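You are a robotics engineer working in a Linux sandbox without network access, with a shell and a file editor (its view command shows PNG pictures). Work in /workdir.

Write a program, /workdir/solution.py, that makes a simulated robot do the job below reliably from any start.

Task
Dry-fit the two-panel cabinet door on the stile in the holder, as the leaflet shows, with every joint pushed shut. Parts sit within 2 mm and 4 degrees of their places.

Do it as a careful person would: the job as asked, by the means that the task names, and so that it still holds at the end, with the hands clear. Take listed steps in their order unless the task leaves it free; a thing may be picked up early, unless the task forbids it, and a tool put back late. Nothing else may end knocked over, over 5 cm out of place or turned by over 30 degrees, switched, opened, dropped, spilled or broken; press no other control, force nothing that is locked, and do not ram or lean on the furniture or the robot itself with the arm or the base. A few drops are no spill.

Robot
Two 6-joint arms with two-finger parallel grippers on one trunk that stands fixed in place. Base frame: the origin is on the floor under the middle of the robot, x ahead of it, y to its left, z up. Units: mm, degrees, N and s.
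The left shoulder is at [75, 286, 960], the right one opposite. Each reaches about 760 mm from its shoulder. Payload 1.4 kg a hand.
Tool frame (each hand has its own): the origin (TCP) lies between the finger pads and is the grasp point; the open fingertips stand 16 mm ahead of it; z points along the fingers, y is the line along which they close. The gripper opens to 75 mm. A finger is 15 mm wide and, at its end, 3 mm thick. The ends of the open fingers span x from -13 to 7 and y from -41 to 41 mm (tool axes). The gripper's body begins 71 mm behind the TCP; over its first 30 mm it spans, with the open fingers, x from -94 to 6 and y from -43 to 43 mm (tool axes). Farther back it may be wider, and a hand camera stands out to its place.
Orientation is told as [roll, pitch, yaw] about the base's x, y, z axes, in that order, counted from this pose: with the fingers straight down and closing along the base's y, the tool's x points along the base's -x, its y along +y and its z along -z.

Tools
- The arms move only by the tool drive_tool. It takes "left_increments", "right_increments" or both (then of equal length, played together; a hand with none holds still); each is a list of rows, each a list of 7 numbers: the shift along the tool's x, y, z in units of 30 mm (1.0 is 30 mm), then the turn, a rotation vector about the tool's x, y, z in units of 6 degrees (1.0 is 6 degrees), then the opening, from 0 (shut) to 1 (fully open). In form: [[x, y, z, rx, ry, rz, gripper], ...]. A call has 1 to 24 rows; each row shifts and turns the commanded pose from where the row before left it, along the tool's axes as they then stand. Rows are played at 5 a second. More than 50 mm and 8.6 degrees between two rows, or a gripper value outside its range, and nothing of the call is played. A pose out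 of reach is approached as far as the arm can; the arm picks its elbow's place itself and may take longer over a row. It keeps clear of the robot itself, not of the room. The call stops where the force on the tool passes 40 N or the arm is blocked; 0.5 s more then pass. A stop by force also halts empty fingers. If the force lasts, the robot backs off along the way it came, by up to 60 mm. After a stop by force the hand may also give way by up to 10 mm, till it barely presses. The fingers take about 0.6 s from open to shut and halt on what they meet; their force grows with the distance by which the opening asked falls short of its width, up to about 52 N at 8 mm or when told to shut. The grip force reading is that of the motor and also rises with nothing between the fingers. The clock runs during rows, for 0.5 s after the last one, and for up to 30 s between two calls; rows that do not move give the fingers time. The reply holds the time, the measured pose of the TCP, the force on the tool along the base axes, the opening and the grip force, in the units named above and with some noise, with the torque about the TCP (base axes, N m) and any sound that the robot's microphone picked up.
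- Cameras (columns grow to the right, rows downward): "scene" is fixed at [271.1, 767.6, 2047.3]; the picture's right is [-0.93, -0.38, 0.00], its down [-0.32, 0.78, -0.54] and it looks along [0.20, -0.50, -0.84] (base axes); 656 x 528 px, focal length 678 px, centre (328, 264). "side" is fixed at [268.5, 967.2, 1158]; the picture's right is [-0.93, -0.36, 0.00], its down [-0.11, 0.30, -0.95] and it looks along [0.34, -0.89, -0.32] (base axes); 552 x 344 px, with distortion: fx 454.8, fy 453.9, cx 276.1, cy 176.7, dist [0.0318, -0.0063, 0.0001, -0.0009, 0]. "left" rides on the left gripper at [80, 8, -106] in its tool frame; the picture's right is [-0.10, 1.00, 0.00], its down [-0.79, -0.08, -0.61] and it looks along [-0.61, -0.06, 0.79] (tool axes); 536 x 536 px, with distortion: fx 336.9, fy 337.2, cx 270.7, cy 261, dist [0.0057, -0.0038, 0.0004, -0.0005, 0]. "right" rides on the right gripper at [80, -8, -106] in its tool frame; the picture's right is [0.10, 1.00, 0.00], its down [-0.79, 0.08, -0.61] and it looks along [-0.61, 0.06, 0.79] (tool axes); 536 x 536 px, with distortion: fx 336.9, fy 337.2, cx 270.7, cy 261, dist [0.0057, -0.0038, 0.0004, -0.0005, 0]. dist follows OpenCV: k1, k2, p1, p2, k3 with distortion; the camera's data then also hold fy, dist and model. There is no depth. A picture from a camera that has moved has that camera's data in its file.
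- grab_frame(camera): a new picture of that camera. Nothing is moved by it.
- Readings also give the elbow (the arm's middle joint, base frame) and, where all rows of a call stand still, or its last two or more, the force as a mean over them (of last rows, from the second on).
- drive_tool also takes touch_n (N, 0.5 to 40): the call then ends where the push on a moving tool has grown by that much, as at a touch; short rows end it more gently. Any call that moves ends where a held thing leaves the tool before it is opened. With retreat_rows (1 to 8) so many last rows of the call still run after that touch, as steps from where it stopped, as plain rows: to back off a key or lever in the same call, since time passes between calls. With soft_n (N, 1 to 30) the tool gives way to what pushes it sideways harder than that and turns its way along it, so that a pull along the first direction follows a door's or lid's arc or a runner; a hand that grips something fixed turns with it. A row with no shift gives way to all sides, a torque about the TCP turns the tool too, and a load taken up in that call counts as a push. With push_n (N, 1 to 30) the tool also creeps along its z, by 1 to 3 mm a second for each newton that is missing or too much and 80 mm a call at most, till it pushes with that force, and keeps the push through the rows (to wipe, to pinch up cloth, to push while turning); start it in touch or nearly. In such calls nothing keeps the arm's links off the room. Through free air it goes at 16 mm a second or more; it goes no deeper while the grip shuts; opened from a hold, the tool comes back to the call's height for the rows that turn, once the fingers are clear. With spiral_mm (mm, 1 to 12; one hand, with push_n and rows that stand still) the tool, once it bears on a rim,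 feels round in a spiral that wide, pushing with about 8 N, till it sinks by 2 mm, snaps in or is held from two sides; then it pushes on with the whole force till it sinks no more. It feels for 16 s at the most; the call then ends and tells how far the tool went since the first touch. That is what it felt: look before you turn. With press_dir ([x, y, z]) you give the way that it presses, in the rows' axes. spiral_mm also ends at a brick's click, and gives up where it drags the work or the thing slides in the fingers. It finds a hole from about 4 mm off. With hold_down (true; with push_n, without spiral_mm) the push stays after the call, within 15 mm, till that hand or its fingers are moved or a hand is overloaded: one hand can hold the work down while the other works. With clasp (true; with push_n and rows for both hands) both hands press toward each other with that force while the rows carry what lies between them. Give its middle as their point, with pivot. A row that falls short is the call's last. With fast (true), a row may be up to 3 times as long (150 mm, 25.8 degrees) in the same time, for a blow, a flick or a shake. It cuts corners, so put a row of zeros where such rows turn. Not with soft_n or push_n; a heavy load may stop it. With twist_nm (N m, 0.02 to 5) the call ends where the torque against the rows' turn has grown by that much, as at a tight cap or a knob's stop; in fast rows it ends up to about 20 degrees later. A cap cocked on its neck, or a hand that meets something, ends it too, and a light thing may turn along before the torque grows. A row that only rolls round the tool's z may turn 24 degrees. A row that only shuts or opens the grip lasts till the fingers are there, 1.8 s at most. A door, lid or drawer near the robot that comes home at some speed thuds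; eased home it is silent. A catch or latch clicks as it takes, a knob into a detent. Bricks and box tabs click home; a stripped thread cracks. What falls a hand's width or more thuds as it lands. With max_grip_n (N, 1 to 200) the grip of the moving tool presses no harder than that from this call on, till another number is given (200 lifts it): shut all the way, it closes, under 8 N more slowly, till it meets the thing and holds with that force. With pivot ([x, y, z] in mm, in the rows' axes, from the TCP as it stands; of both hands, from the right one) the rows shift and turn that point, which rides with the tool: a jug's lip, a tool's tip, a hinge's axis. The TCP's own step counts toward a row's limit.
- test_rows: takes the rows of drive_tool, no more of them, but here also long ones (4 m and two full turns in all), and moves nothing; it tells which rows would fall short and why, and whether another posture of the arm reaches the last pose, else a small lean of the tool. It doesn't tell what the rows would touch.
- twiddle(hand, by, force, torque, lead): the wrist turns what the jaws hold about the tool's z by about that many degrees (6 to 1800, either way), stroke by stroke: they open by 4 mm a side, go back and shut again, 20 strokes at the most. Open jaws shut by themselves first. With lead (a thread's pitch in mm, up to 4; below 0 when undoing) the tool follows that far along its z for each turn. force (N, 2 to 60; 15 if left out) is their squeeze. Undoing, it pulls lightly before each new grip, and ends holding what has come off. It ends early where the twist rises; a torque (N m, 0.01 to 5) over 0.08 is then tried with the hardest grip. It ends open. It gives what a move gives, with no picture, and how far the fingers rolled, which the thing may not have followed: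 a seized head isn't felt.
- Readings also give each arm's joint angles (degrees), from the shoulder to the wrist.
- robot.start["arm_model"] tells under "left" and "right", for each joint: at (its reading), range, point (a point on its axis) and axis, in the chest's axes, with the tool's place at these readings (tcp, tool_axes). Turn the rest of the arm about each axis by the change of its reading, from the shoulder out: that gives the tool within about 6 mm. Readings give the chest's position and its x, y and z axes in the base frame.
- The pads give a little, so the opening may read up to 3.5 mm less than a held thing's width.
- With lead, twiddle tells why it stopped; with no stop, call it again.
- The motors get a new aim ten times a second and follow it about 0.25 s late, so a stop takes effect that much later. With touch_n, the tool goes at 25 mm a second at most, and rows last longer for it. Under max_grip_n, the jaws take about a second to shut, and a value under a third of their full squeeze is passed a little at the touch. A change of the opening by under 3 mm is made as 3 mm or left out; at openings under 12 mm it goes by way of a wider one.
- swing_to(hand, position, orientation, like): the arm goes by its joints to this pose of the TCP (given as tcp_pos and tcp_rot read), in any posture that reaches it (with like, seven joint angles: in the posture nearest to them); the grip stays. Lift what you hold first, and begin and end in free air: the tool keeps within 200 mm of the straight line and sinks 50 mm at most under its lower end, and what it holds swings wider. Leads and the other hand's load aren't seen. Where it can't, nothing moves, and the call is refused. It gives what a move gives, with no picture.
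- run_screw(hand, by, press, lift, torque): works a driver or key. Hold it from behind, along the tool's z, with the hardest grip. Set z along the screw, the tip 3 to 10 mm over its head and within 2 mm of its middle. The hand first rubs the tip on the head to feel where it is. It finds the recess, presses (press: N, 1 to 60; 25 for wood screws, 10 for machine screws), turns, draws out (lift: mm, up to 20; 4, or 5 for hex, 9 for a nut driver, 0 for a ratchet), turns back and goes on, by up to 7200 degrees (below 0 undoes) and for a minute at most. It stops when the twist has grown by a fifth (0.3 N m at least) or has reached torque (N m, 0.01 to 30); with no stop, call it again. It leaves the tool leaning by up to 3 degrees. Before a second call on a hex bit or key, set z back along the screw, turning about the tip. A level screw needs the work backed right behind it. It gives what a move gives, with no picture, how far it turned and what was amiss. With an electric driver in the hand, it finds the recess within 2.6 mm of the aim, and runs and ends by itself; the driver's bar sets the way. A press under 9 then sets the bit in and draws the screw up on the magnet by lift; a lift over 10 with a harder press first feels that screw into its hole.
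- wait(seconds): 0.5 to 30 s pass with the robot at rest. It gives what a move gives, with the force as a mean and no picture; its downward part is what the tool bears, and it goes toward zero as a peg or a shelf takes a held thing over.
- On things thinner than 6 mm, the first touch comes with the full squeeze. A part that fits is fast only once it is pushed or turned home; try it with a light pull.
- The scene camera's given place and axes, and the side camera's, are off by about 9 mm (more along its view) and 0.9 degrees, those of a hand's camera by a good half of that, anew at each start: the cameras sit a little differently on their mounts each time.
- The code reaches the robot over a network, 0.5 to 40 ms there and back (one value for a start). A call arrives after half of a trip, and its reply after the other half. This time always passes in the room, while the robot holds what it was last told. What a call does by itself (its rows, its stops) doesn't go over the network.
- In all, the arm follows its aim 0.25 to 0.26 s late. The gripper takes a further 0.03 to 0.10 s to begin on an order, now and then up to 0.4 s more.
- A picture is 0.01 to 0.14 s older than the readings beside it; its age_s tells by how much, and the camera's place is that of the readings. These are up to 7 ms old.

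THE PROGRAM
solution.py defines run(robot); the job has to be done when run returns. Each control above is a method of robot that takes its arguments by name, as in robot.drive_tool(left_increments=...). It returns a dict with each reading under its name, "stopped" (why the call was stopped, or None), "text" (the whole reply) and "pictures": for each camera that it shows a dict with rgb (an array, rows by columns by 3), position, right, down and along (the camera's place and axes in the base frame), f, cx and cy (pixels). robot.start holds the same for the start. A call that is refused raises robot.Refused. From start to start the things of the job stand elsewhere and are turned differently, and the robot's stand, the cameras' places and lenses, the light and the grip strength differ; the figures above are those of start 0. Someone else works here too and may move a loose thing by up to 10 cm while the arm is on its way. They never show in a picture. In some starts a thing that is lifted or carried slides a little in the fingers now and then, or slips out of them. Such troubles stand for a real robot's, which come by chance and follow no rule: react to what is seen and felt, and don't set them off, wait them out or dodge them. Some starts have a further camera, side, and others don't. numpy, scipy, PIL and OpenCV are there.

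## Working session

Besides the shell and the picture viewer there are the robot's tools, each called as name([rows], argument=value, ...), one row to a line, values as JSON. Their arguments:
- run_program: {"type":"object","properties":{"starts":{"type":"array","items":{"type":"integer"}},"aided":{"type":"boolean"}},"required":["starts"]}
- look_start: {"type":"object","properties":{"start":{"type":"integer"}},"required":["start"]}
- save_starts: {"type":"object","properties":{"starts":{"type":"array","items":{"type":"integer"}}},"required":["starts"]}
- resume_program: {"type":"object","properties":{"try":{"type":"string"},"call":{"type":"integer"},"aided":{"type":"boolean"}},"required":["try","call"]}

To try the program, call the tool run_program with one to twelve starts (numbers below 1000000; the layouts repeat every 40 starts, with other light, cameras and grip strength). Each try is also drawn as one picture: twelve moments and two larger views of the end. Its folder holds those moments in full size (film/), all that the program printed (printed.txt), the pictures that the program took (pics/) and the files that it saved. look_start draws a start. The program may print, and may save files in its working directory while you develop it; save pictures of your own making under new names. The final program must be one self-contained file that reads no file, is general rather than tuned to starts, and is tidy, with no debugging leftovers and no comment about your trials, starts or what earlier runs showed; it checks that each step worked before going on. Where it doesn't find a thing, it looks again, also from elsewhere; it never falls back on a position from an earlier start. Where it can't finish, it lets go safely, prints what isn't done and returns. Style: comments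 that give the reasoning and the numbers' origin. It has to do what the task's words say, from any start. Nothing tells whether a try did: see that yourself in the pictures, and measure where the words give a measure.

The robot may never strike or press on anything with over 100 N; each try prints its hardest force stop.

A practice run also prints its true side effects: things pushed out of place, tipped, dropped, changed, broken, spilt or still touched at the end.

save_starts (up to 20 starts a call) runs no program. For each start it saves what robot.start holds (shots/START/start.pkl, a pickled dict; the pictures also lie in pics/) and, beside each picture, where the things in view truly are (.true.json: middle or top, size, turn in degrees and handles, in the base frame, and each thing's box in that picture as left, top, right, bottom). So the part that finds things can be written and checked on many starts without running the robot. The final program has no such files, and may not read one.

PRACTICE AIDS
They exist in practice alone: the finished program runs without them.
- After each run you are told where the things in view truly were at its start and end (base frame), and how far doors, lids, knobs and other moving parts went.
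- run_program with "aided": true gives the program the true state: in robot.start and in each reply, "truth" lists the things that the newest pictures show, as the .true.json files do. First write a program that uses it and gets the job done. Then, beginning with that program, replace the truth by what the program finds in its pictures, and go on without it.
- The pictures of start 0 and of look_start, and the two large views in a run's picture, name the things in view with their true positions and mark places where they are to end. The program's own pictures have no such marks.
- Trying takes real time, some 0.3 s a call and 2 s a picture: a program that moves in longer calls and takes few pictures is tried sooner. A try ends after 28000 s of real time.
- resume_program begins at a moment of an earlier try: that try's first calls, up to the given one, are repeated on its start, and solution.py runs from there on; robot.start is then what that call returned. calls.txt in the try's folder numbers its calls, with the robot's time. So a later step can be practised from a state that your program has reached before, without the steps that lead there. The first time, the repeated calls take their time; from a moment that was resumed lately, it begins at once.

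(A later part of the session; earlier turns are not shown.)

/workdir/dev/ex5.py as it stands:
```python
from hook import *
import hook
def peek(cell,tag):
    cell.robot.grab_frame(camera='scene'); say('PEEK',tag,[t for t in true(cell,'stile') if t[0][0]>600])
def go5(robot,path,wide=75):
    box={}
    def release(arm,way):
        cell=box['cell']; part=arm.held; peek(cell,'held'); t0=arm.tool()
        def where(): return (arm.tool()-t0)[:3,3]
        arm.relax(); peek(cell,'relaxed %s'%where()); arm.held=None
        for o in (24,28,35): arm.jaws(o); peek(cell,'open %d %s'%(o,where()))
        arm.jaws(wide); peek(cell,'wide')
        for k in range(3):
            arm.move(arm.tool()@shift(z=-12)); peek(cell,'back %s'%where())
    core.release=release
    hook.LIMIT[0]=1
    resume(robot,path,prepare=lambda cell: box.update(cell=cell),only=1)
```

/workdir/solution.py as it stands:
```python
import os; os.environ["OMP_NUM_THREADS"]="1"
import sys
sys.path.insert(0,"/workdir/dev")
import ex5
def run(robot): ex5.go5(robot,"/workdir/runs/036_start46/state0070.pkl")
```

```bash
cd /workdir && sed -i 's/hook.LIMIT\[0\]=1/hook.LIMIT[0]=3/' dev/ex5.py && sed -i 's#036_start46/state0070#036_start77/state0074#' solution.py && cat dev/sim.py | head -40 && cat ev && cat src/g_cell.py
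```

```text
from core import *
HOLD=pickle.load(open('/workdir/dev/holders.pkl','rb'))
class Fake:
    def __init__(s,n): s.start=load(n)
def world(cell,tr,h):
    """bodies from the truth"""
    cell.holder=Body('holder',HOLDER,pose(rz(-90),(h[0],h[1],774.5))); W=dict(stile=[],rail=[],tenon=[],panel=[])
    for t in tr:
        n=t['name']; c=np.array(t['centre'],float); R=rz(t['yaw'])
        if n=='door stile':
            if t['tilt']>45: R=R@rx(90 if np.sin(np.radians(t['yaw']))<0 else -90)
            else: c[2]+=.5
            W['stile'].append(Part('stile',STILE_KIND,pose(R,c)))
        elif 'rail' in n: W['rail'].append(Part(n,NARROW_KIND if 'narrow' in n else WIDE_KIND,pose(R@rx(90),c)))
        elif n=='beech tenon': W['tenon'].append(Part('tenon',TENON_KIND,pose(R,c)))
        elif n=='door panel': W['panel'].append(Part('panel',PANEL_KIND,pose(R,c)))
        elif n=='tenon block': W['block']=Body('block',BLOCK,pose(R,c))
    if len(W['panel'])==2: W['stand']=Body('stand',STAND,pose(W['panel'][0].T[:3,:3],np.r_[(W['panel'][0].T+W['panel'][1].T)[:2,3]/2,753]))
    cell.bodies=[cell.holder]+W['stile']+W['rail']+W['tenon']+W['panel']+[W[k] for k in('block','stand') if k in W]
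    for p in W['tenon']: p.carrier=W.get('block')
    for p in W['panel']: p.carrier=W.get('stand')
    return W

def leaflet(cell,c,yaw):
    sh=Shape().solid(np.array([(x,y,z) for x in(-210,210) for y,z in((-97,-133),(97,-133),(0,133))],float)).done()
    sh.boxes=[(np.array([0,0,z]),np.array([210,97*(133-z+22)/266,22])) for z in np.linspace(-111,111,6)]
    cell.bodies.append(Body('leaflet',sh,pose(rz(yaw),c)))

import core as _c
_named={id(v):k for k,v in vars(_c).items() if isinstance(v,(Shape,Kind))}
def dump(cell,path):
    class P(pickle.Pickler):
        def persistent_id(s,o): return 'robot' if o is cell.robot else _named.get(id(o))
    with open(path,'wb') as f: P(f).dump(cell)
def undump(path,robot=None):
    class U(pickle.Unpickler):
        def persistent_load(s,k): return robot if k=='robot' else getattr(_c,k)
    cell=U(open(path,'rb')).load()
    for a,b in zip(cell.seats,seats(cell.holder) if cell.holder else ()): a.ways=b.ways
    for k,v in vars(Cell(Fake(0))).items(): vars(cell).setdefault(k,v)
#!/bin/bash
# ev START : the events of the newest run
W=${W:-170} ./trc $1 | grep -v 'look L.*True\|show L\|PRINT setback\|] line \|] ev \|] find \|] examine \|clamped'


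# ---------------------------------------------------------------------------
# The work cell: what is known of the things, looking at them, and getting past them
# ---------------------------------------------------------------------------

SOFT = 0.5                              # less support than this: not seen where it was expected
GOOD = 0.68                             # with more support, no better place is looked for
ASKEW = 2.5                             # a rail that leans by more degrees has to be set upright
MIDDLE = np.array([575.0, 0])           # of where a holder can be that both arms reach
# Where an arm waits: beside its shoulder or, if it would there hide the bench, farther back.
PARKS = np.array([(-85, 0, 88, 80, 90, 0), (-140, 40, 50, 80, 90, 0)], float)


def tipped(T, axis, angle, centre=None):
    """Tool poses turned about an axis through their pinch, or through another centre."""
    R = exp6(np.concatenate([0 * axis * angle, axis * angle], -1))[..., :3, :3]
    centre = apply(T, PINCH) if centre is None else centre
    return pose(R, centre - (R @ centre[..., None])[..., 0]) @ T


def squared(grasp):
    """The nearest grasp at which both pads lie flat on the part."""
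    closing = grasp[:3, 1]
    axis = EYE[np.abs(closing).argmax()] * np.sign(closing[np.abs(closing).argmax()])
    grasp = tipped(grasp, unit(np.cross(closing, axis)), angle_between(closing, axis))
    return shift(*-axis * (axis @ grasp[:3, 3])) @ grasp


@functools.lru_cache(maxsize=8)
def zones(x, y, tall):
    """The room that the arms keep out of, for a holder at x and y."""
    # The robot's own trunk, other people's benches on both sides, odds and ends along the back.
    boxes = [((-150, -460, 0), (160, 460, 850)), ((x + 300, y - 650, 0), (x + 900, y + 650, 1500))] + [
        ((x - 300, y + side * 650, 0), (x + 500, y + side * 1400, 930)) for side in (-1, 1)]
    if tall:    # the leaflet stands behind the holder; the panels' stand may be nearer
        boxes += [((x + near, y - 650, 0), (x + 300, y + 650, top)) for near, top in ((40, 1010), (-100, 890))]
    return [Body("zone", block_shape(2 * half), shift(*middle))
            for middle, half in (bounds(corners(*box)) for box in boxes)]


class Cell:
    def __init__(self, robot):
        self.robot, self.bodies = robot, []
        self.left, self.right = self.arms = [Arm(robot, name) for name in ("left", "right")]
        self.left.other, self.right.other = self.right, self.left
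        self.rng = np.random.default_rng(1)
        self.holder, self.door = None, []       # door: the parts that are in their seats
        self.seats = []
        self.scene = None                       # the scene camera's pose, once known
        self.setbacks = 0                       # at the present step
        self.missing = kit()                    # groups of bodies whose place is not known
        self.mirages = []                       # names and places of finds that may have been false
        self.displaced = {}                     # where things stood that have to be put back
        eye = np.array(robot.start["pictures"]["scene"]["position"], float)
        sights = unit(np.column_stack(grid(range(350, 801, 50), range(-550, 551, 50), [TABLE])) - eye)
        for arm in self.arms:
            balls = arm.balls(PARKS[0]) - eye
            hidden = (norm(balls) ** 2 - (sights @ balls.T) ** 2 < (ARM_RADII + 10) ** 2).any(1)
            arm.parked = PARKS[int(hidden.mean() > 0.02)]

    @property
    def centre(self):
        return self.holder.T[:2, 3] if self.holder else MIDDLE

    @property
    def fixed(self):
        return [self.holder, *self.door] if self.holder else []

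    def group(self, body):
        """A body by itself, or a tray followed by all that stands in it."""
        tray = body.carrier or body
        return [tray] + [other for other in self.bodies if other.carrier is tray]

    def leaders(self):
        return [body for body in self.bodies if not body.carrier and body not in self.fixed]

    def lose(self, body):
        group = self.group(body)
        group[0].examined = False
        for bodies in (self.bodies, self.door):
            bodies[:] = [other for other in bodies if other not in group]
        self.missing.append(group)

    def open_seats(self):
        return [seat for seat in self.seats if seat.part not in self.door]

    def seat(self, seat, part, flip):
        """From now on the part counts as a piece of the door, with the axes of its seat."""
        seat.part, part.T, part.examined = part, seat.snap(part.T @ inv(flip)), True
        self.door.append(part)

    def hand_with(self, part):
        return next((arm for arm in self.arms if arm.held is part), None)

    # -- looking

    def picture(self, camera):
        view = View(self.robot.grab_frame(camera=camera)["pictures"][camera])
        view.screens = [arm.screen() for arm in self.arms]
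        if camera == "scene":
            view.screens += TRUNK + self.left.link_screens() + self.right.link_screens()
        return view

    def view(self, arm):
        view = self.picture(arm.name)
        view.T = arm.tool() @ arm.mount
        return view

    def look(self, arms, freedoms=(), reach=12, views=None, least=SOFT, widths=(1,)):
        """Fits the hand cameras, and what the freedoms set free, to new pictures.

        While the fit is not good, the vital freedoms are widened by the next of the `widths`.
        Nothing is changed unless their bodies were found, or are out of sight.
        """
        views = views or [self.view(arm) for arm in arms]
        freed = [body for freedom in freedoms for body in freedom.members]
        vital, trials = [freedom.members for freedom in freedoms if freedom.vital], []
        for width in widths:
            cameras = [Freedom([view] + [arm.held] * bool(arm.held), view.T, arm.camera_doubt())
                       for arm, view in zip(arms, views)]
            widened = [Freedom(f.members, f.frame, f.spread * (width if f.vital else 1)) for f in freedoms]
            fit = Fit(views, list(dict.fromkeys(self.fixed + freed)), self.bodies, widened + cameras,
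                      reach * width ** 0.8)
            worst = min([fit.support()[0] * (fit.support()[1] > 8)] + [
                share for share, length in map(fit.support, vital) if length > 5])
            trials.append((fit.evidence(None) - 5 * np.log(width), worst, fit, fit.x, cameras))
            fit.place(0 * fit.x)
            if worst > GOOD:
                break
        _, worst, fit, x, cameras = max(trials, key=lambda trial: (trial[1] > least, trial[0]))
        fit.found = worst > least
        if not fit.found:
            return fit
        fit.place(x)
        for arm, view, camera in zip(arms, views, cameras):
            share, length = fit.support(self.fixed, view)
            if share > 0.6 and length > 60:
                arm.learn(view.T, fit.covariance(camera))
            arm.fix(view.T)
        for arm in self.arms:
            if arm.held:
                arm.grasp = inv(arm.held.T) @ arm.tool() if arm.held in freed else arm.grasp
        return fit

    def locate(self, arms, freedoms, reach=12, least=SOFT):
        """A look that has to succeed."""
        fit = self.look(arms, freedoms, reach, None, least, (1, 2, 4))
        if not fit.found:
            raise Setback(f"the {freedoms[0].members[0].name} is not where it should be")
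        return fit.views

    def resting(self, body, mm):
        """A loose thing can slide on the bench; so can a tray, with all that stands in it."""
        group = self.group(body)
        return Freedom(group, pose(EYE, group[0].T[:3, 3]), [mm, mm, 0.4, 0.3, 0.3, mm / 3])

    def loose(self, body, mm):
        """As above; besides, a part in a tray has 1.5 mm of play, and leans by up to 6 degrees."""
        return [self.resting(body, mm)] + [
            Freedom([part], part.T @ shift(z=8 - part.shape.half[2]),
                    [1, 0.4, 0.3, min(mm / 2, 4), 0.3, 0.3], vital=part is body)
            for part in self.group(body)[1:] if part is body or part.shape is PANEL]

    def lean(self, rail):
        return log6(inv(self.door[0].T) @ rail.part.T @ inv(rail.offset))[3]

    def rocking(self):
        """The freedoms of the door so far, once the play in it is set back to its middle.

        It has about 1 mm along the holder. The rails right themselves, unless the panels' weight
        keeps them leaning.
        """
        seated = [seat for seat in self.seats if seat.part in self.door]
        rails = [seat for seat in seated if seat.part.name == "rail"]
        offsets = [inv(seat.T) @ seat.snap(seat.part.T) for seat in seated]
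        offsets[0] = offsets[0] @ shift(np.clip((inv(self.holder.T) @ self.door[0].T)[0, 3], -1.2, 1.2))
        leans = {rail: self.lean(rail) for rail in rails if abs(self.lean(rail)) > ASKEW}
        for seat, offset in zip(seated, offsets):
            seat.part.T = seat.T @ offset
            if seat in leans:
                seat.part.T = self.door[0].T @ about(22.5 * Z, rx(leans[seat])) @ seat.offset
        freedoms = [Freedom(list(self.door), self.holder.T @ shift(z=-22.5),
                            [0.6, 0.25, 0.3, 0.4, 0.1, 0.08], vital=False)]
        groups = [[seat.part for seat in seated if seat is rail or seat.rails == [rail]]
                  for rail in rails] + [[seat.part] for seat in seated if len(seat.rails) > 1]
        for group in groups:
            foot = self.door[0].T @ shift((inv(self.door[0].T) @ group[0].T)[0, 3], 0, 22.5)
            freedoms.append(Freedom(group, foot, [0.5, 0.3, 0, 1.0, 0, 35 / group[0].shape.half[0]],
                                    vital=False))
        if groups:
            freedoms.append(Freedom(sum(groups, []), self.door[0].T @ shift(z=22.5), [0, 0, 0, 2, 0, 0]))
        return freedoms

    @staticmethod
    def in_jaws(arm, mm=2.5, degrees=5.0):
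        """A gripped part can slide along the pads and turn about the line of closing."""
        arm.grasp = squared(arm.grasp)
        arm.carry()
        return Freedom([arm.held], arm.tool() @ shift(*PINCH), [mm, 0.4, mm, 0.8, degrees, 0.8])

    # -- getting about

    def obstacles(self, *but):
        """While something tall is missing, all the room that it might take up is kept out of."""
        tall = any(body.shape is LEAFLET or body.shape is PANEL and body.carrier
                   for group in self.missing for body in group)
        return [body for body in self.bodies if body not in but] + zones(*self.centre, tall)

    def gaps(self, arm, q, opening=None, but=()):
        """How far the arm, and what it holds, stays clear of all else in these postures."""
        balls, other = arm.balls(q, opening), arm.other.balls()
        things = self.obstacles(arm.held, *but)
        gap = np.minimum(body_gap(balls, ARM_RADII, things),
                         ball_gap(balls, ARM_RADII, other, ARM_RADII))
        if arm.held:
            kind = arm.held.kind
            part = apply(arm.tool(q) @ inv(arm.grasp), kind.balls)
            own = slice(len(HAND_BALLS), None)
            gap = np.minimum.reduce([
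                gap, body_gap(part, kind.radii, things), ball_gap(part, kind.radii, other, ARM_RADII),
                ball_gap(part, kind.radii, balls[..., own, :], ARM_RADII[own])])
        return gap

    def route(self, arm, goal):
        """The shortest clear way over a few likely stops; its legs are only checked when needed."""
        ends = np.array([arm.q, goal])
        tools, end_gaps = arm.tool(ends), self.gaps(arm, ends)

        def clear(q):
            # The soft arm strays by about 10 mm on the way; near the ends less room must do.
            away = norm(arm.tool(q)[:, None, :3, 3] - tools[:, :3, 3])
            needed = np.minimum((end_gaps - 2 + 0.25 * away).min(1), 20 if arm.sightings else 45)
            return self.gaps(arm, q) > needed

        stops = [shift(back, 0, up) @ tools @ shift(z=out) for back, up, out in
                 ((0, 50, 0), (0, 0, -60), (-40, 110, 0), (-90, 60, 0), (-90, 190, 0))]
        stops, leeway = arm.solve(np.vstack(stops))
        stops = stops[leeway > 2]
        for count in (0, 60, 200):
            share = self.rng.uniform(size=(count, 6))
            extra = ends[0] + share * (ends[1] - ends[0]) + self.rng.normal(size=(count, 6)) * 22
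            nodes = np.clip(np.vstack([stops, extra - (0, 15, 0, 0, 0, 0)]), LOW + 4, HIGH - 4)
            nodes[:, 2] = np.maximum(nodes[:, 2], 22)
            nodes = np.vstack([ends, nodes[clear(nodes)]]) if len(nodes) else ends
            length = norm((nodes[:, None] - nodes) * (8, 8, 6, 4, 3, 2)) + 30
            checked = set()
            for _ in range(150):
                total, before = dijkstra(length, indices=1, return_predecessors=True)
                if np.isinf(total[0]):
                    break
                way = [0]
                while way[-1] != 1:
                    way.append(before[way[-1]])
                for a, b in set(zip(way, way[1:])) - checked:
                    leg = np.linspace(nodes[a], nodes[b], int(length[a, b] / 18) + 2)[1:-1]
                    if not clear(leg).all():
                        length[a, b] = length[b, a] = np.inf
                        break
                    checked.add((a, b))
                else:
                    return list(nodes[way[1:]])
        raise NoWay(f"the {arm.name} arm finds no clear way")

    def travel(self, arm, T):
        arm.local = np.eye(4)
        arm.carry()
        goal, leeway = arm.solve(T)
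        if leeway < -3:
            raise NoWay(f"the {arm.name} arm does not reach")
        arm.through(self.route(arm, np.clip(goal, LOW, HIGH)), 24 if arm.held else 32, free=True)

    def shut(self, arm):
        """Shuts an empty hand, where nothing can get between its fingers."""
        if self.gaps(arm, arm.q, 0) < 4:
            self.park(arm)
        arm.jaws(0)
        if arm.width > 4:
            arm.jaws(arm.width + 16)
            raise Setback(f"something is between the {arm.name} fingers")

    def park(self, arm):
        if norm(arm.q - arm.parked) > 12:
            arm.local = np.eye(4)
            self.travel(arm, arm.tool(arm.parked))

    def watch(self, arm, points, avoid=(), across=(), fresh=(), dips=(8, 22, 36, 50, 65),
              ranges=(190, 260, 340)):
        """Takes the arm's camera to where it sees the points, off the other arm's postures `avoid`.

        A line of sight at right angles to the ways `across` is preferred, and a posture unlike the
        postures `fresh`.
        """
        middle = points.mean(0)
        heading, dip, spin, far = grid(range(-100, 101, 20), dips, range(-90, 91, 45), ranges)
        # The fingers fill the picture's lower half, so the points go 16 degrees above its middle.
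        sight = rz(heading) @ ry(dip)
        upside_down = np.array([[0, 0, 1], [1, 0, 0], [0, 1, 0]])
        cameras = pose(sight @ upside_down @ rz(spin) @ rx(-16),
                       middle - far[:, None] * sight[..., 0])
        q, leeway = arm.solve(cameras @ inv(arm.mount))
        cost = far / 200 + np.abs(spin) / 400 + norm(q - arm.q) / 400
        for way in across:
            cost += 1.5 * np.abs(sight[..., 0] @ way)
        for posture in fresh:
            cost += 3 * np.exp(-(norm(q - posture) / 60) ** 2)
        index = np.flatnonzero(leeway > 10)
        index = index[self.gaps(arm, q[index]) > (22 if arm.sightings else 55)]
        other, screens = arm.other, [arm.other.screen()]
        walls = [body for body in self.fixed if not overlaps(points, [body])]
        for posture in avoid:
            index = index[ball_gap(arm.balls(q[index]), ARM_RADII, *other.laden(posture, OPEN)) > 30]
            screens = [Body("hand", screens[0].shape, other.tool(posture))]
        local = apply(inv(cameras), points)
        slope = local[..., :2] / np.maximum(local[..., 2:], 1)
        seen = (np.abs(slope) < 0.72).all(2) & (slope[..., 1] < -0.05)
        index = index[np.argsort((cost - 5 * seen.mean(1))[index])][:120]
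        for i in index:
            seen[i] &= first_hit(cameras[i, :3, 3], points, screens + walls) > 1
        for i in index[np.argsort((cost - 5 * seen.mean(1))[index])][:15:3]:
            with contextlib.suppress(NoWay):
                return self.travel(arm, cameras[i] @ inv(arm.mount))
        raise NoWay(f"the {arm.name} arm finds no place to look from")

    def attend(self, arm, poses, points, swaying=False):
        """Brings the arm to the first of its poses, with the other hand watching from the side.

        Where something `swaying` has to be met, what counts most is to see across the door.
        """
        # The robot also keeps the aims of a hard push clear of the other arm.
        q, _ = arm.solve(np.array(poses))
        pushing = q[-1] + arm.lead(q[-1], -Z * min(35, LONGEST_LEAD / arm.give(q[-1])))
        sight = (poses[0] @ arm.mount)[:3, 2]
        watch = functools.partial(self.watch, arm.other, points, [pushing, (pushing + q[-1]) / 2, *q],
                                  [2 * X, sight / 2] if swaying else [sight])
        try:
            watch()
            self.travel(arm, poses[0])
        except NoWay as e:
            say('NOWAY', e)
            with contextlib.suppress(NoWay):
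                self.park(arm.other)
            self.travel(arm, poses[0])
            with contextlib.suppress(NoWay):
                watch()

    # -- the cameras on the hands

    def find_fingers(self, arm):
        """Locates the camera on its mount from the fingertips, seen dark against the wall."""
        for pitch, heading in ((78, -10), (88, -35), (70, 10), (95, 0)):
            self.travel(arm, pose(rz(heading * arm.side) @ ry(-pitch) @ DOWN,
                                  (450, 300 * arm.side, 1120)))
            mounts = []
            for opening in (45, OPEN):
                arm.jaws(opening)
                mounts.append(mount_from_tips(self.picture(arm.name), arm.side, opening))
            if np.abs(log6(inv(mounts[0]) @ mounts[1])).max() < 1.5:
                arm.mount, arm.mounted = mounts[1], True
                return
        raise Setback(f"the {arm.name} camera does not show its fingertips")


def mount_from_tips(view, side, width):
    """The camera's pose in the tool's frame that puts both fingertips where the picture has them."""
    view.T = nominal = camera_mount(side)
    tips = np.array([(FINGERTIP + width / 2 * Y) * (1, sign, 1) for sign in (-1, 1)])
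    seen = []
    for tip in tips:
        # A window round the tip, enlarged five times and turned so that the tip points up.
        at, beside = view.project(np.array([tip, tip + Y]))
        right = unit(beside - at)
        up = np.array([right[1], -right[0]])
        v, u = np.mgrid[-45:45:0.2, -45:45:0.2]
        where = (at + u[..., None] * right - v[..., None] * up).astype(np.float32)
        grey = cv2.remap(view.channels[..., 0], where, None, cv2.INTER_CUBIC)
        dark = grey < (np.percentile(grey, 3) + np.percentile(grey, 60)) / 2
        top = np.argmax(dark.any(1))
        seen.append(where[top, int(np.flatnonzero(dark[top:top + 7].any(0)).mean()) if dark.any()
                          else 0])

    def misses(x):
        view.T = nominal @ exp6([*x[:3], 0, 0, x[3]])
        return np.append((view.project(tips) - seen).ravel(), x[3] / 5)

    misses(least_squares(misses, np.zeros(4)).x)
    return view.T
```

resume_program(try="036_start77", call=74, aided=true)

```text
start 77: the program ran to its end; ended at 884 s after 240 calls; force stops 0; side effects: none; picture: runs/043_start77/film.png
truly, at the start (base frame, mm): door stile middle [462.0, 46.0, 750.0], turned -90.0 degrees; narrow rail middle [504.0, 326.0, 750.0], turned -83.0 degrees; wide rail middle [583.0, 428.0, 750.0], turned -81.0 degrees; narrow rail middle [573.0, 542.0, 750.0], turned -113.0 degrees; beech tenon middle [485.0, -201.0, 765.0], turned -113.0 degrees; beech tenon middle [460.0, -262.0, 765.0], turned -113.0 degrees; beech tenon middle [531.0, -220.0, 765.0], turned -113.0 degrees; beech tenon middle [506.0, -281.0, 765.0], turned -113.0 degrees; beech tenon middle [578.0, -240.0, 765.0], turned -113.0 degrees; beech tenon middle [552.0, -300.0,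 765.0], turned -113.0 degrees; door panel middle [665.0, -288.0, 818.0], turned -70.0 degrees; door panel middle [718.0, -269.0, 818.0], turned -70.0 degrees; door stile middle [558.0, 81.0, 762.0], turned 85.0 degrees; tenon block middle [519.0, -251.0, 749.0], turned -113.0 degrees
truly, at the end (base frame, mm): door stile middle [462.0, 46.0, 750.0], turned -90.0 degrees; narrow rail middle [504.0, 326.0, 750.0], turned -83.0 degrees; wide rail middle [583.0, 428.0, 750.0], turned -81.0 degrees; narrow rail middle [573.0, 542.0, 750.0], turned -113.0 degrees; beech tenon middle [485.0, -201.0, 765.0], turned -113.0 degrees; beech tenon middle [460.0, -262.0, 765.0], turned -113.0 degrees; beech tenon middle [531.0, -220.0, 765.0], turned -113.0 degrees; beech tenon middle [506.0, -281.0, 765.0], turned -113.0 degrees; beech tenon middle [578.0, -240.0, 765.0], turned -113.0 degrees; beech tenon middle [552.0, -300.0, 765.0], turned -113.0 degrees; door panel middle [665.0, -288.0, 818.0], turned -70.0 degrees; door panel middle [718.0, -269.0, 818.0], turned -70.0 degrees; door stile middle [637.0, 90.0, 792.0], turned 90.0 degrees
setback: the stile is gone from its seat
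setback: not found: stile
setback: not found: rail, stile
EXC
calls 240
```

```bash
cd /workdir && W=220 ./ev 77 | head -60; ls runs/043_start77 | head -80
```

```text
[2] ===== lower stile
[4] still rail 0.74 6.0
[4] still leaflet 0.38 12.0
[4] plan 3.0 left [7. -0. 20.1 -0. -150. -0.] 0.0 (15, 24)
[15] plan 2.6 left [6.1 0.1 18.3 0.2 -150.5 0.1] 0.0 (15, 24)
[20] groove stile 1 17 [195.8 183.1 137. 140.1 122.6] 0.65
[24] wedge [2. 15. 6.5] [0. 3.5 27.5 0. 3. 28.7] [3.7 -0.6 0.6] 19.6
[25] wedge [3 15 0] [2.1 -0.5 26.5 2.1 -3.3 27.3] [6.8 -0.7 -1.1] 19.6
[27] entered [-0.1 1.6 27.6 -0.1 0.6 28.5] [6.8 -0.7 -1.1] []
[28] PEEK held [([642.0, 90.0, 801.0], 90.0, 16)]
[30] PEEK relaxed [1.3 0.4 2.3] [([642.0, 90.0, 802.0], 90.0, 16)]
[32] PEEK open 24 [0.2 -0.6 2.5] [([641.0, 90.0, 800.0], 90.0, 20)]
[34] PEEK open 28 [1.5 -1.2 5.5] [([641.0, 90.0, 800.0], 90.0, 19)]
[36] PEEK open 35 [1.2 -0.9 4.] [([640.0, 90.0, 798.0], 90.0, 26)]
[38] PEEK wide [([637.0, 90.0, 792.0], 90.0, 70)]
[40] PEEK back [-0.1 4.7 14.9] [([637.0, 90.0, 792.0], 90.0, 70)]
[42] PEEK back [-2.6 10.1 24.3] [([637.0, 90.0, 792.0], 90.0, 70)]
[44] PEEK back [-6.1 15.7 33.] [([637.0, 90.0, 792.0], 90.0, 70)]
[46] followed [-39.1 -36.5 -36.7 -50.9 -36.9 -34.6] [-0. 0.1 29.3 -0. 0.1 29.6]
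[46] SETBACK the stile is gone from its seat
[52] ===== lower stile
[53] still rail 0.75 6.0
[53] still leaflet 0.38 0.0
[70] still rail 0.74 6.0
[70] still leaflet 0.38 0.0
[87] still rail 0.75 6.0
[87] still leaflet 0.38 0.0
[101] SETBACK not found: stile
[105] ===== lower stile
[106] still leaflet 0.38 1.0
[122] look L034 ['right'] False sup 1.00/7 cam 0.0/0.0 0.0s
[125] look L036 ['right'] False sup 1.00/2 cam 0.0/0.0 0.0s
[135] look L040 ['right'] False sup 0.00/0 cam 0.0/0.0 0.0s
[135] groove rail -1 40 [53.9 54.8 54.5 54.7 54.7] 1.00
[140] groove stile -1 40 [79.1 68.9 73.4 73.3 74.5] 0.99
[143] groove stile -1 29 [70.7 76.8 70.6 70.7 70.5] 0.96
[147] look L046 ['right'] False sup 0.47/6 cam 0.0/0.0 0.0s
[147] groove stile -1 40 [105.3 126.3 75.7 74.5 72.5] 0.63
[154] look L050 ['left'] False sup 0.00/0 cam 0.0/0.0 0.0s
[156] look L052 ['left'] False sup 0.00/0 cam 0.0/0.0 0.0s
[156] groove rail 1 40 [92. 110.1 65.1 56.2 56.9] 0.56
[158] still leaflet 0.38 6.0
[174] look L060 ['right'] False sup 1.00/4 cam 0.0/0.0 0.0s
[176] look L062 ['right'] False sup 0.00/0 cam 0.0/0.0 0.0s
[176] groove rail -1 40 [54.4 54.4 54.2 54.5 54.4] 1.00
[181] look L064 ['right'] False sup 0.00/0 cam 0.0/0.0 0.0s
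[181] groove rail -1 40 [56. 55.6 55.6 55.9 56.] 1.00
[186] groove stile -1 40 [81. 78.1 80.2 79.1 79.1] 0.99
[193] groove stile -1 40 [139.4 134.7 135.5 135.9 136.7] 0.99
[201] still leaflet 0.38 1.0
[217] look L080 ['right'] False sup 0.99/4 cam 0.0/0.0 0.0s
[219] look L082 ['right'] False sup 0.00/0 cam 0.0/0.0 0.0s
[219] groove rail -1 40 [55.4 55. 55.3 55.4 55.5] 1.00
[224] look L084 ['right'] False sup 0.00/0 cam 0.0/0.0 0.0s
[224] groove rail -1 40 [49.3 48.9 49.5 49.6 50.1] 1.01
[229] groove stile -1 40 [74. 64.5 68.5 68.4 67.8] 0.98
[232] groove stile -1 30 [88.8 91.3 89.5 79.5 76.6] 0.85
[236] groove stile -1 40 [100.6 122.5 70.2 70.1 72.9] 0.63
[240] SETBACK not found: rail, stile
[240] Traceback (most recent call last):
L001.jpg
L002.jpg
L003.jpg
L004.jpg
L005.jpg
L006.jpg
L007.jpg
L008.jpg
L009.jpg
L010.jpg
L011.jpg
L012.jpg
L013.jpg
L014.jpg
L015.jpg
L016.jpg
L017.jpg
L018.jpg
L019.jpg
L020.jpg
L021.jpg
L022.jpg
L023.jpg
L024.jpg
L025.jpg
L026.jpg
L027.jpg
L028.jpg
L029.jpg
L030.jpg
L031.jpg
L032.jpg
L033.jpg
L034.jpg
L035.jpg
L036.jpg
L037.jpg
L038.jpg
L039.jpg
L040.jpg
L041.jpg
L042.jpg
L043.jpg
L044.jpg
L045.jpg
L046.jpg
L047.jpg
L048.jpg
L049.jpg
L050.jpg
L051.jpg
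L052.jpg
L053.jpg
L054.jpg
L055.jpg
L056.jpg
L057.jpg
L058.jpg
L059.jpg
L060.jpg
L061.jpg
L062.jpg
L063.jpg
L064.jpg
L065.jpg
L066.jpg
L067.jpg
L068.jpg
L069.jpg
L070.jpg
L071.jpg
L072.jpg
L073.jpg
L074.jpg
L075.jpg
L076.jpg
L077.jpg
L078.jpg
L079.jpg
L080.jpg
```

```bash
cd /workdir && cat src/d_hand.py | sed -n 1,160p; grep -h "stood up\|] plan\|] wedge\|entered" runs/040_start*/trace.txt runs/041_start*/trace.txt | head -30; sed -n 1,200p src/b_shapes.py | grep -n -i "holder" -A12 | head -60
```

```text
# ---------------------------------------------------------------------------
# The robot's own shape and kinematics; side is +1 for the left arm, -1 for the right
# ---------------------------------------------------------------------------

# Joint ranges and link lengths are those of robot.start["arm_model"], without its idle joint;
# the elbow is not taken past straight, nor the wrist to where its axes line up.
LOW = np.array([-148, -88, 16, -88, 10, -118.0])
HIGH = np.array([173, 118, 175, 88, 170, 118.0])
LOWEST, HIGHEST = LOW - (0, 0, 0, 0, 7, 0), HIGH + (0, 0, 0, 0, 7, 0)        # for their aims
UPPER_ARM, FOREARM, ELBOW_CRANK, WRIST = 264.0, 245.0, 60.0, 74.2
TOOL = np.array([44.0, 0, 166])         # from where the last two axes cross to the TCP
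OPEN = 75.0
PINCH = np.array([0, 0, 9.0])           # middle of the fingertips' bearing, in the tool's frame
FINGERTIP = np.array([5.0, 1.63, 16])   # the tip's corner nearest the camera, off the pad's face


def links(side, q):
    """The frames after each joint, and lastly the tool's, for angles q (... x 6)."""
    q = np.moveaxis(np.asarray(q, float), -1, 0)
    frames = [pose(rz(-side * q[0]), (60, 300 * side, 960))]
    for R, step in ((ry(q[1]), (20, 0, 0)), (ry(q[2]), (0, 0, UPPER_ARM)),
                    (ry(q[3]), (-ELBOW_CRANK, 0, FOREARM)),
                    (rx(side * (90 - q[4])), (0, 0, WRIST)),
                    (rz(-side * q[5]), (0, 0, 0)), (EYE, TOOL)):
        frames.append(frames[-1] @ pose(R, step))
    return frames


def forward(side, q):
    return links(side, q)[-1]


def inverse(side, T):
    """The one set of angles for each pose, and how many mm the arm could stretch farther."""
    R = T[..., :3, :3]
    w = T[..., :3, 3] - R @ TOOL - (60, 300 * side, 960)
    heading = np.arctan2(w[..., 1], w[..., 0])
    M = rz(-heading / DEG) @ R
    pitch = (np.arctan2(M[..., 0, 2], M[..., 2, 2]) + 1) % (2 * np.pi) - 1
    out = norm(w[..., :2]) - 20 - WRIST * np.sin(pitch)
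    up = w[..., 2] - WRIST * np.cos(pitch)
    fore, span = np.hypot(FOREARM, ELBOW_CRANK), np.hypot(out, up)
    # The elbow keeps a bend of 9 degrees: a straight arm can no longer be steered along itself.
    bend = np.arccos(np.clip((span ** 2 - UPPER_ARM ** 2 - fore ** 2) / (2 * UPPER_ARM * fore),
                             -1, np.cos(9 * DEG)))
    q2 = np.arctan2(out, up) - np.arctan2(fore * np.sin(bend), UPPER_ARM + fore * np.cos(bend))
    q3 = bend + np.arctan2(ELBOW_CRANK, FOREARM)
    q5 = np.pi / 2 + side * np.arcsin(np.clip(M[..., 1, 2], -1, 1))
    q6 = -side * np.arctan2(M[..., 1, 0], M[..., 1, 1])
    q = np.stack([-side * heading, q2, q3, pitch - q2 - q3, q5, q6], -1)
    return q / DEG, UPPER_ARM + fore - 2 - span


def torques(side, q, points, force):
    """What each joint bears (N m) when the arm exerts a force at a point, or at each of several."""
    frames = links(side, q)
    ways = (-side * Z, Y, Y, Y, -side * X, -side * Z)
    axes = np.array([f[:3, :3] @ way for f, way in zip(frames, ways)])
    levers = points[..., None, :] - np.array([f[:3, 3] for f in frames[:6]])
    return (np.cross(axes, levers) * force[..., None, :]).sum(-1) / 1000


def camera_mount(side):
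    """The hand camera's nominal pose in the tool's frame."""
    u, _, v = np.linalg.svd([[-0.10 * side, -0.79, -0.61], [1, -0.08 * side, -0.06 * side],
                             [0, -0.61, 0.79]])
    return pose(u @ v, (80, 8 * side, -106))


# A finger in slices: z, then from and to along x, then its two faces off the pad's plane.
FINGER = np.array([[16, -6, 5, 0, 3.2], [0, -12, 5.5, 0, 5.5], [-22, -30, 6, 0.5, 13],
                   [-42, -56, 6, 2, 21], [-60, -90, 6, 3, 23]])


@functools.lru_cache(maxsize=None)
def hand_shape(opening):
    """The gripper as it hides things from a camera: two fingers, their rack and the motors."""
    shape = Shape()
    for sign in (-1, 1):
        slices = [corners((x0, sign * (opening / 2 + y0), z), (x1, sign * (opening / 2 + y1), z))
                  for z, x0, x1, y0, y1 in FINGER]
        for a, b in zip(slices, slices[1:]):
            shape.solid(np.vstack([a, b]))
    shape.solid(corners((-92, -44, -86), (5, 44, -62)))
    return shape.solid(corners((-78, -34, -270), (-10, 34, -86))).done()


# What else of the robot may hide the bench: the links, each with its number, and the fixed parts.
LINK_SCREENS = [(1, Shape().solid(corners((-34, -42, 0), (34, 42, 290))).done()),
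                (2, Shape().solid(corners((-92, -38, -10), (-22, 38, 280))).done())]
TRUNK = [Body("trunk", Shape().solid(corners(lo, hi)).done(), np.eye(4)) for lo, hi in (
    ((-135, -450, 800), (140, 450, 860)), ((-95, -40, 860), (-10, 40, 1600)),
    ((25, 265, 860), (95, 335, 960)), ((25, -335, 860), (95, -265, 960)))]


def hand_balls():
    """The gripper as it collides: rows of x, y, z, radius and the way it moves as the jaws open.

    All but the fingers are a few mm too big, as they need more leeway than the fingertips.
    """
    balls = []
    for z in (14.4, 11, 7, 3, -2, -8, -15, -23, -32, -42, -52):
        x0, x1, y0, y1 = (np.interp(-z, -FINGER[:, 0], column) for column in FINGER.T[1:])
        r = (y1 - y0) / 2
        for x in np.linspace(x0 + r, x1 - r, 4 if z > -40 else 6):
            balls += [(x, sign * (y0 + r), z, r, sign) for sign in (-1, 1)]
    balls += [(x, y, -75, 17, 0) for x, y in zip(*grid(np.linspace(-80, -8, 5), (-32, -11, 11, 32)))]
    balls += [(-44, 0, z, 36, 0) for z in (-105, -135, -166)] + [(-82, 0, -95, 20, 0)]
    balls += [(x, 0, -125 + x / 10, 9, 0) for x in range(0, 80, 12)]        # the camera's rod
    return np.array(balls + [(86, 0, -114, 24, 0)])                          # the camera


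HAND_BALLS = hand_balls()
FINGER_BALLS = HAND_BALLS[:, 4] != 0
# The rest of the arm: the number of the link, then x, y, z and radius in its frame.
LINK_BALLS = np.array([(1, 0, 0, z, 48) for z in (90, 150, 210, 264)]
                      + [(2, -60, 0, z, 46) for z in (30, 85, 140, 195, 245)]
                      + [(3, -25, 0, 35, 45), (3, -62, 0, 74, 38)])
ARM_RADII = np.concatenate([HAND_BALLS[:, 3], LINK_BALLS[:, 4]])


def hand_centres(T, opening):
    spread = np.asarray(opening)[..., None, None] / 2 * np.outer(HAND_BALLS[:, 4], Y)
    return apply(T, HAND_BALLS[:, :3] + spread)


def box_gaps(centres, radii, T, half):
    """How far balls stay off a box."""
    over = np.abs((centres - T[:3, 3]) @ T[:3, :3]) - half
    return norm(np.maximum(over, 0)) + np.minimum(over.max(-1), 0) - radii


def ball_gap(a, a_radii, b, b_radii):
    """The least gap between two sets of balls, or between stacks of such sets."""
    squares = ((a * a).sum(-1)[..., :, None] + (b * b).sum(-1)[..., None, :]
               - 2 * a @ np.swapaxes(b, -1, -2))
    return (np.sqrt(np.maximum(squares, 0)) - a_radii[:, None] - b_radii).min((-1, -2))


def body_gap(centres, radii, bodies, bench=True):
    """The least gap between each set of balls in a stack and the bodies, up to 60 mm."""
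    gap = np.minimum((centres[..., 2] - TABLE - radii).min(-1) if bench else 60, 60)
    gap = gap + np.zeros(centres.shape[:-2])
    flat, radii = centres.reshape(-1, *centres.shape[-2:]), np.asarray(radii, float)
    for body in bodies if len(flat) else ():
        near = box_gaps(flat, radii, body.T @ shift(*body.shape.middle), body.shape.half)
        sets, balls = np.nonzero(near < gap.reshape(-1, 1))
        for middle, half in body.shape.boxes:
            found = box_gaps(flat[sets, balls], radii[balls], body.T @ shift(*middle), half)
            least = gap.flatten()
            np.minimum.at(least, sets, found)
            gap = least.reshape(gap.shape)
    return gap


def overlaps(points, bodies):
    return body_gap(points, np.zeros(len(points)), bodies, bench=False) < 0
[4] plan 3.0 left [   7.    -0.    20.1   -0.  -150.    -0. ] 0.0 (15, 24)
[15] plan 2.6 left [   6.6    0.1   19.4    0.1 -151.     0.1] 0.0 (15, 24)
[38] wedge [ 2.  15.   6.5] [-0.6  5.5 27.5 -0.6  5.5 27.8] [ 1.6 -0.1 -0.1] 19.6
[39] wedge [ 3 15  0] [ 0.6 -0.1 25.8  0.6 -2.4 25.6] [ 5.4  0.3 -1. ] 19.6
[41] entered [ 0.5  1.6 27.5  0.5  0.6 28. ] [ 5.4  0.3 -1. ] []
[44] stood up 15 31.047811698446907 [-1.9  4.2  0.8 -1.   0.1 -0.4]
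[4] plan 7.0 left [ 25.    0.   20.1   0.  150.    0. ] 40.0 (19, 24)
[17] plan 3.5 left [ 26.   -0.1  25.2  -0.3 150.5   0. ] 0.0 (19, 24)
[52] wedge [ 2.  19.   6.5] [-0.6  2.7 26.7 -0.6  3.4 26.4] [-5.9  1.7 -1.5] 19.6
[53] wedge [ 3 19  0] [ 1.  -2.6 24.5  1.  -2.8 25.1] [ 6.3 -1.3 -0.6] 19.6
[55] entered [-0.5  0.8 27.  -0.5  1.5 27.4] [ 6.3 -1.3 -0.6] []
[58] stood up 25 31.578520975546986 [-0.2 -3.3 -1.4  0.7  0.1 -0.3]
[74] plan 5.2 right [ 67.8   7.8  -0.   84.9 -35.2 -35.2] 20.0 None
[93] plan 5.4 right [ 67.8   7.8  -0.   84.9 -35.2 -35.2] 20.0 None
[114] plan 5.0 right [ 67.8   7.8  -0.   84.9 -35.2 -35.2] 20.0 None
[130] plan 5.4 right [ 67.8   7.8  -0.   84.9 -35.2 -35.2] 20.0 None
[147] plan 5.6 right [ 67.8   7.8  -0.   84.9 -35.2 -35.2] 20.0 None
[164] plan 5.9 right [ 67.8   7.8  -0.   84.9 -35.2 -35.2] 20.0 None
[180] plan 5.5 right [ 67.8   7.8  -0.   84.9 -35.2 -35.2] 20.0 None
[196] plan 5.5 right [ 67.8   7.8  -0.   84.9 -35.2 -35.2] 20.0 None
[214] plan 5.3 right [ 67.8   7.8  -0.   84.9 -35.2 -35.2] 20.0 None
8:PLATE, BLOCKS = 12.0, 30.0              # heights of the holder's plate and of the blocks on it
9-MORTISES = (-157.5, 0.0, 157.5)         # along a stile, from its middle
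10-BAYS = (-81.5, 81.5)                    # middles of the two panels along a stile
11-
12-
13-def corners(lo, hi):
14-    return np.array(list(itertools.product(*zip(lo, hi))), float)
15-
16-
17-def bounds(points):
18-    lo, hi = points.min(0), points.max(0)
19-    return (hi + lo) / 2, (hi - lo) / 2
20-
--
102:def holder_shape():
103-    """The origin is where the middle of the seated stile is; the plate's top is 22.5 below."""
104-    shape, floor = Shape(5.0), -22.5
105-    shape.box((-197.5, -45, floor - PLATE), (197.5, 45, floor))
106-    for s in (-1, 1):
107-        x0, x1 = sorted((80.4 * s, 140 * s))
108-        shape.box((x0, 10.4, floor), (x1, 33.7, floor + BLOCKS))
109-        shape.box((x0, -33.7, floor), (x1, -10.4, floor + BLOCKS))
110-        x0, x1 = sorted((181.2 * s, 195.4 * s))
111-        shape.box((x0, -30, floor), (x1, 30, floor + 15.8))
112-    return shape.done()
113-
114-
--
169:HOLDER = holder_shape()
170-PANEL = panel_shape()
171-BLOCK = block_shape((116, 140, 18), "brown")
172-STAND = block_shape((150, 100, 26), "brown")
173-LEAFLET = leaflet_shape()
174-TENON = tenon_shape()
175-
176-
177-class Body:
178-    def __init__(self, name, shape, T, carrier=None):
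179-        self.name, self.shape, self.T = name, shape, T
180-        self.examined = False           # whether a hand's camera has seen it where it is now
181-        self.carrier = carrier          # the block or stand that it stands in
```

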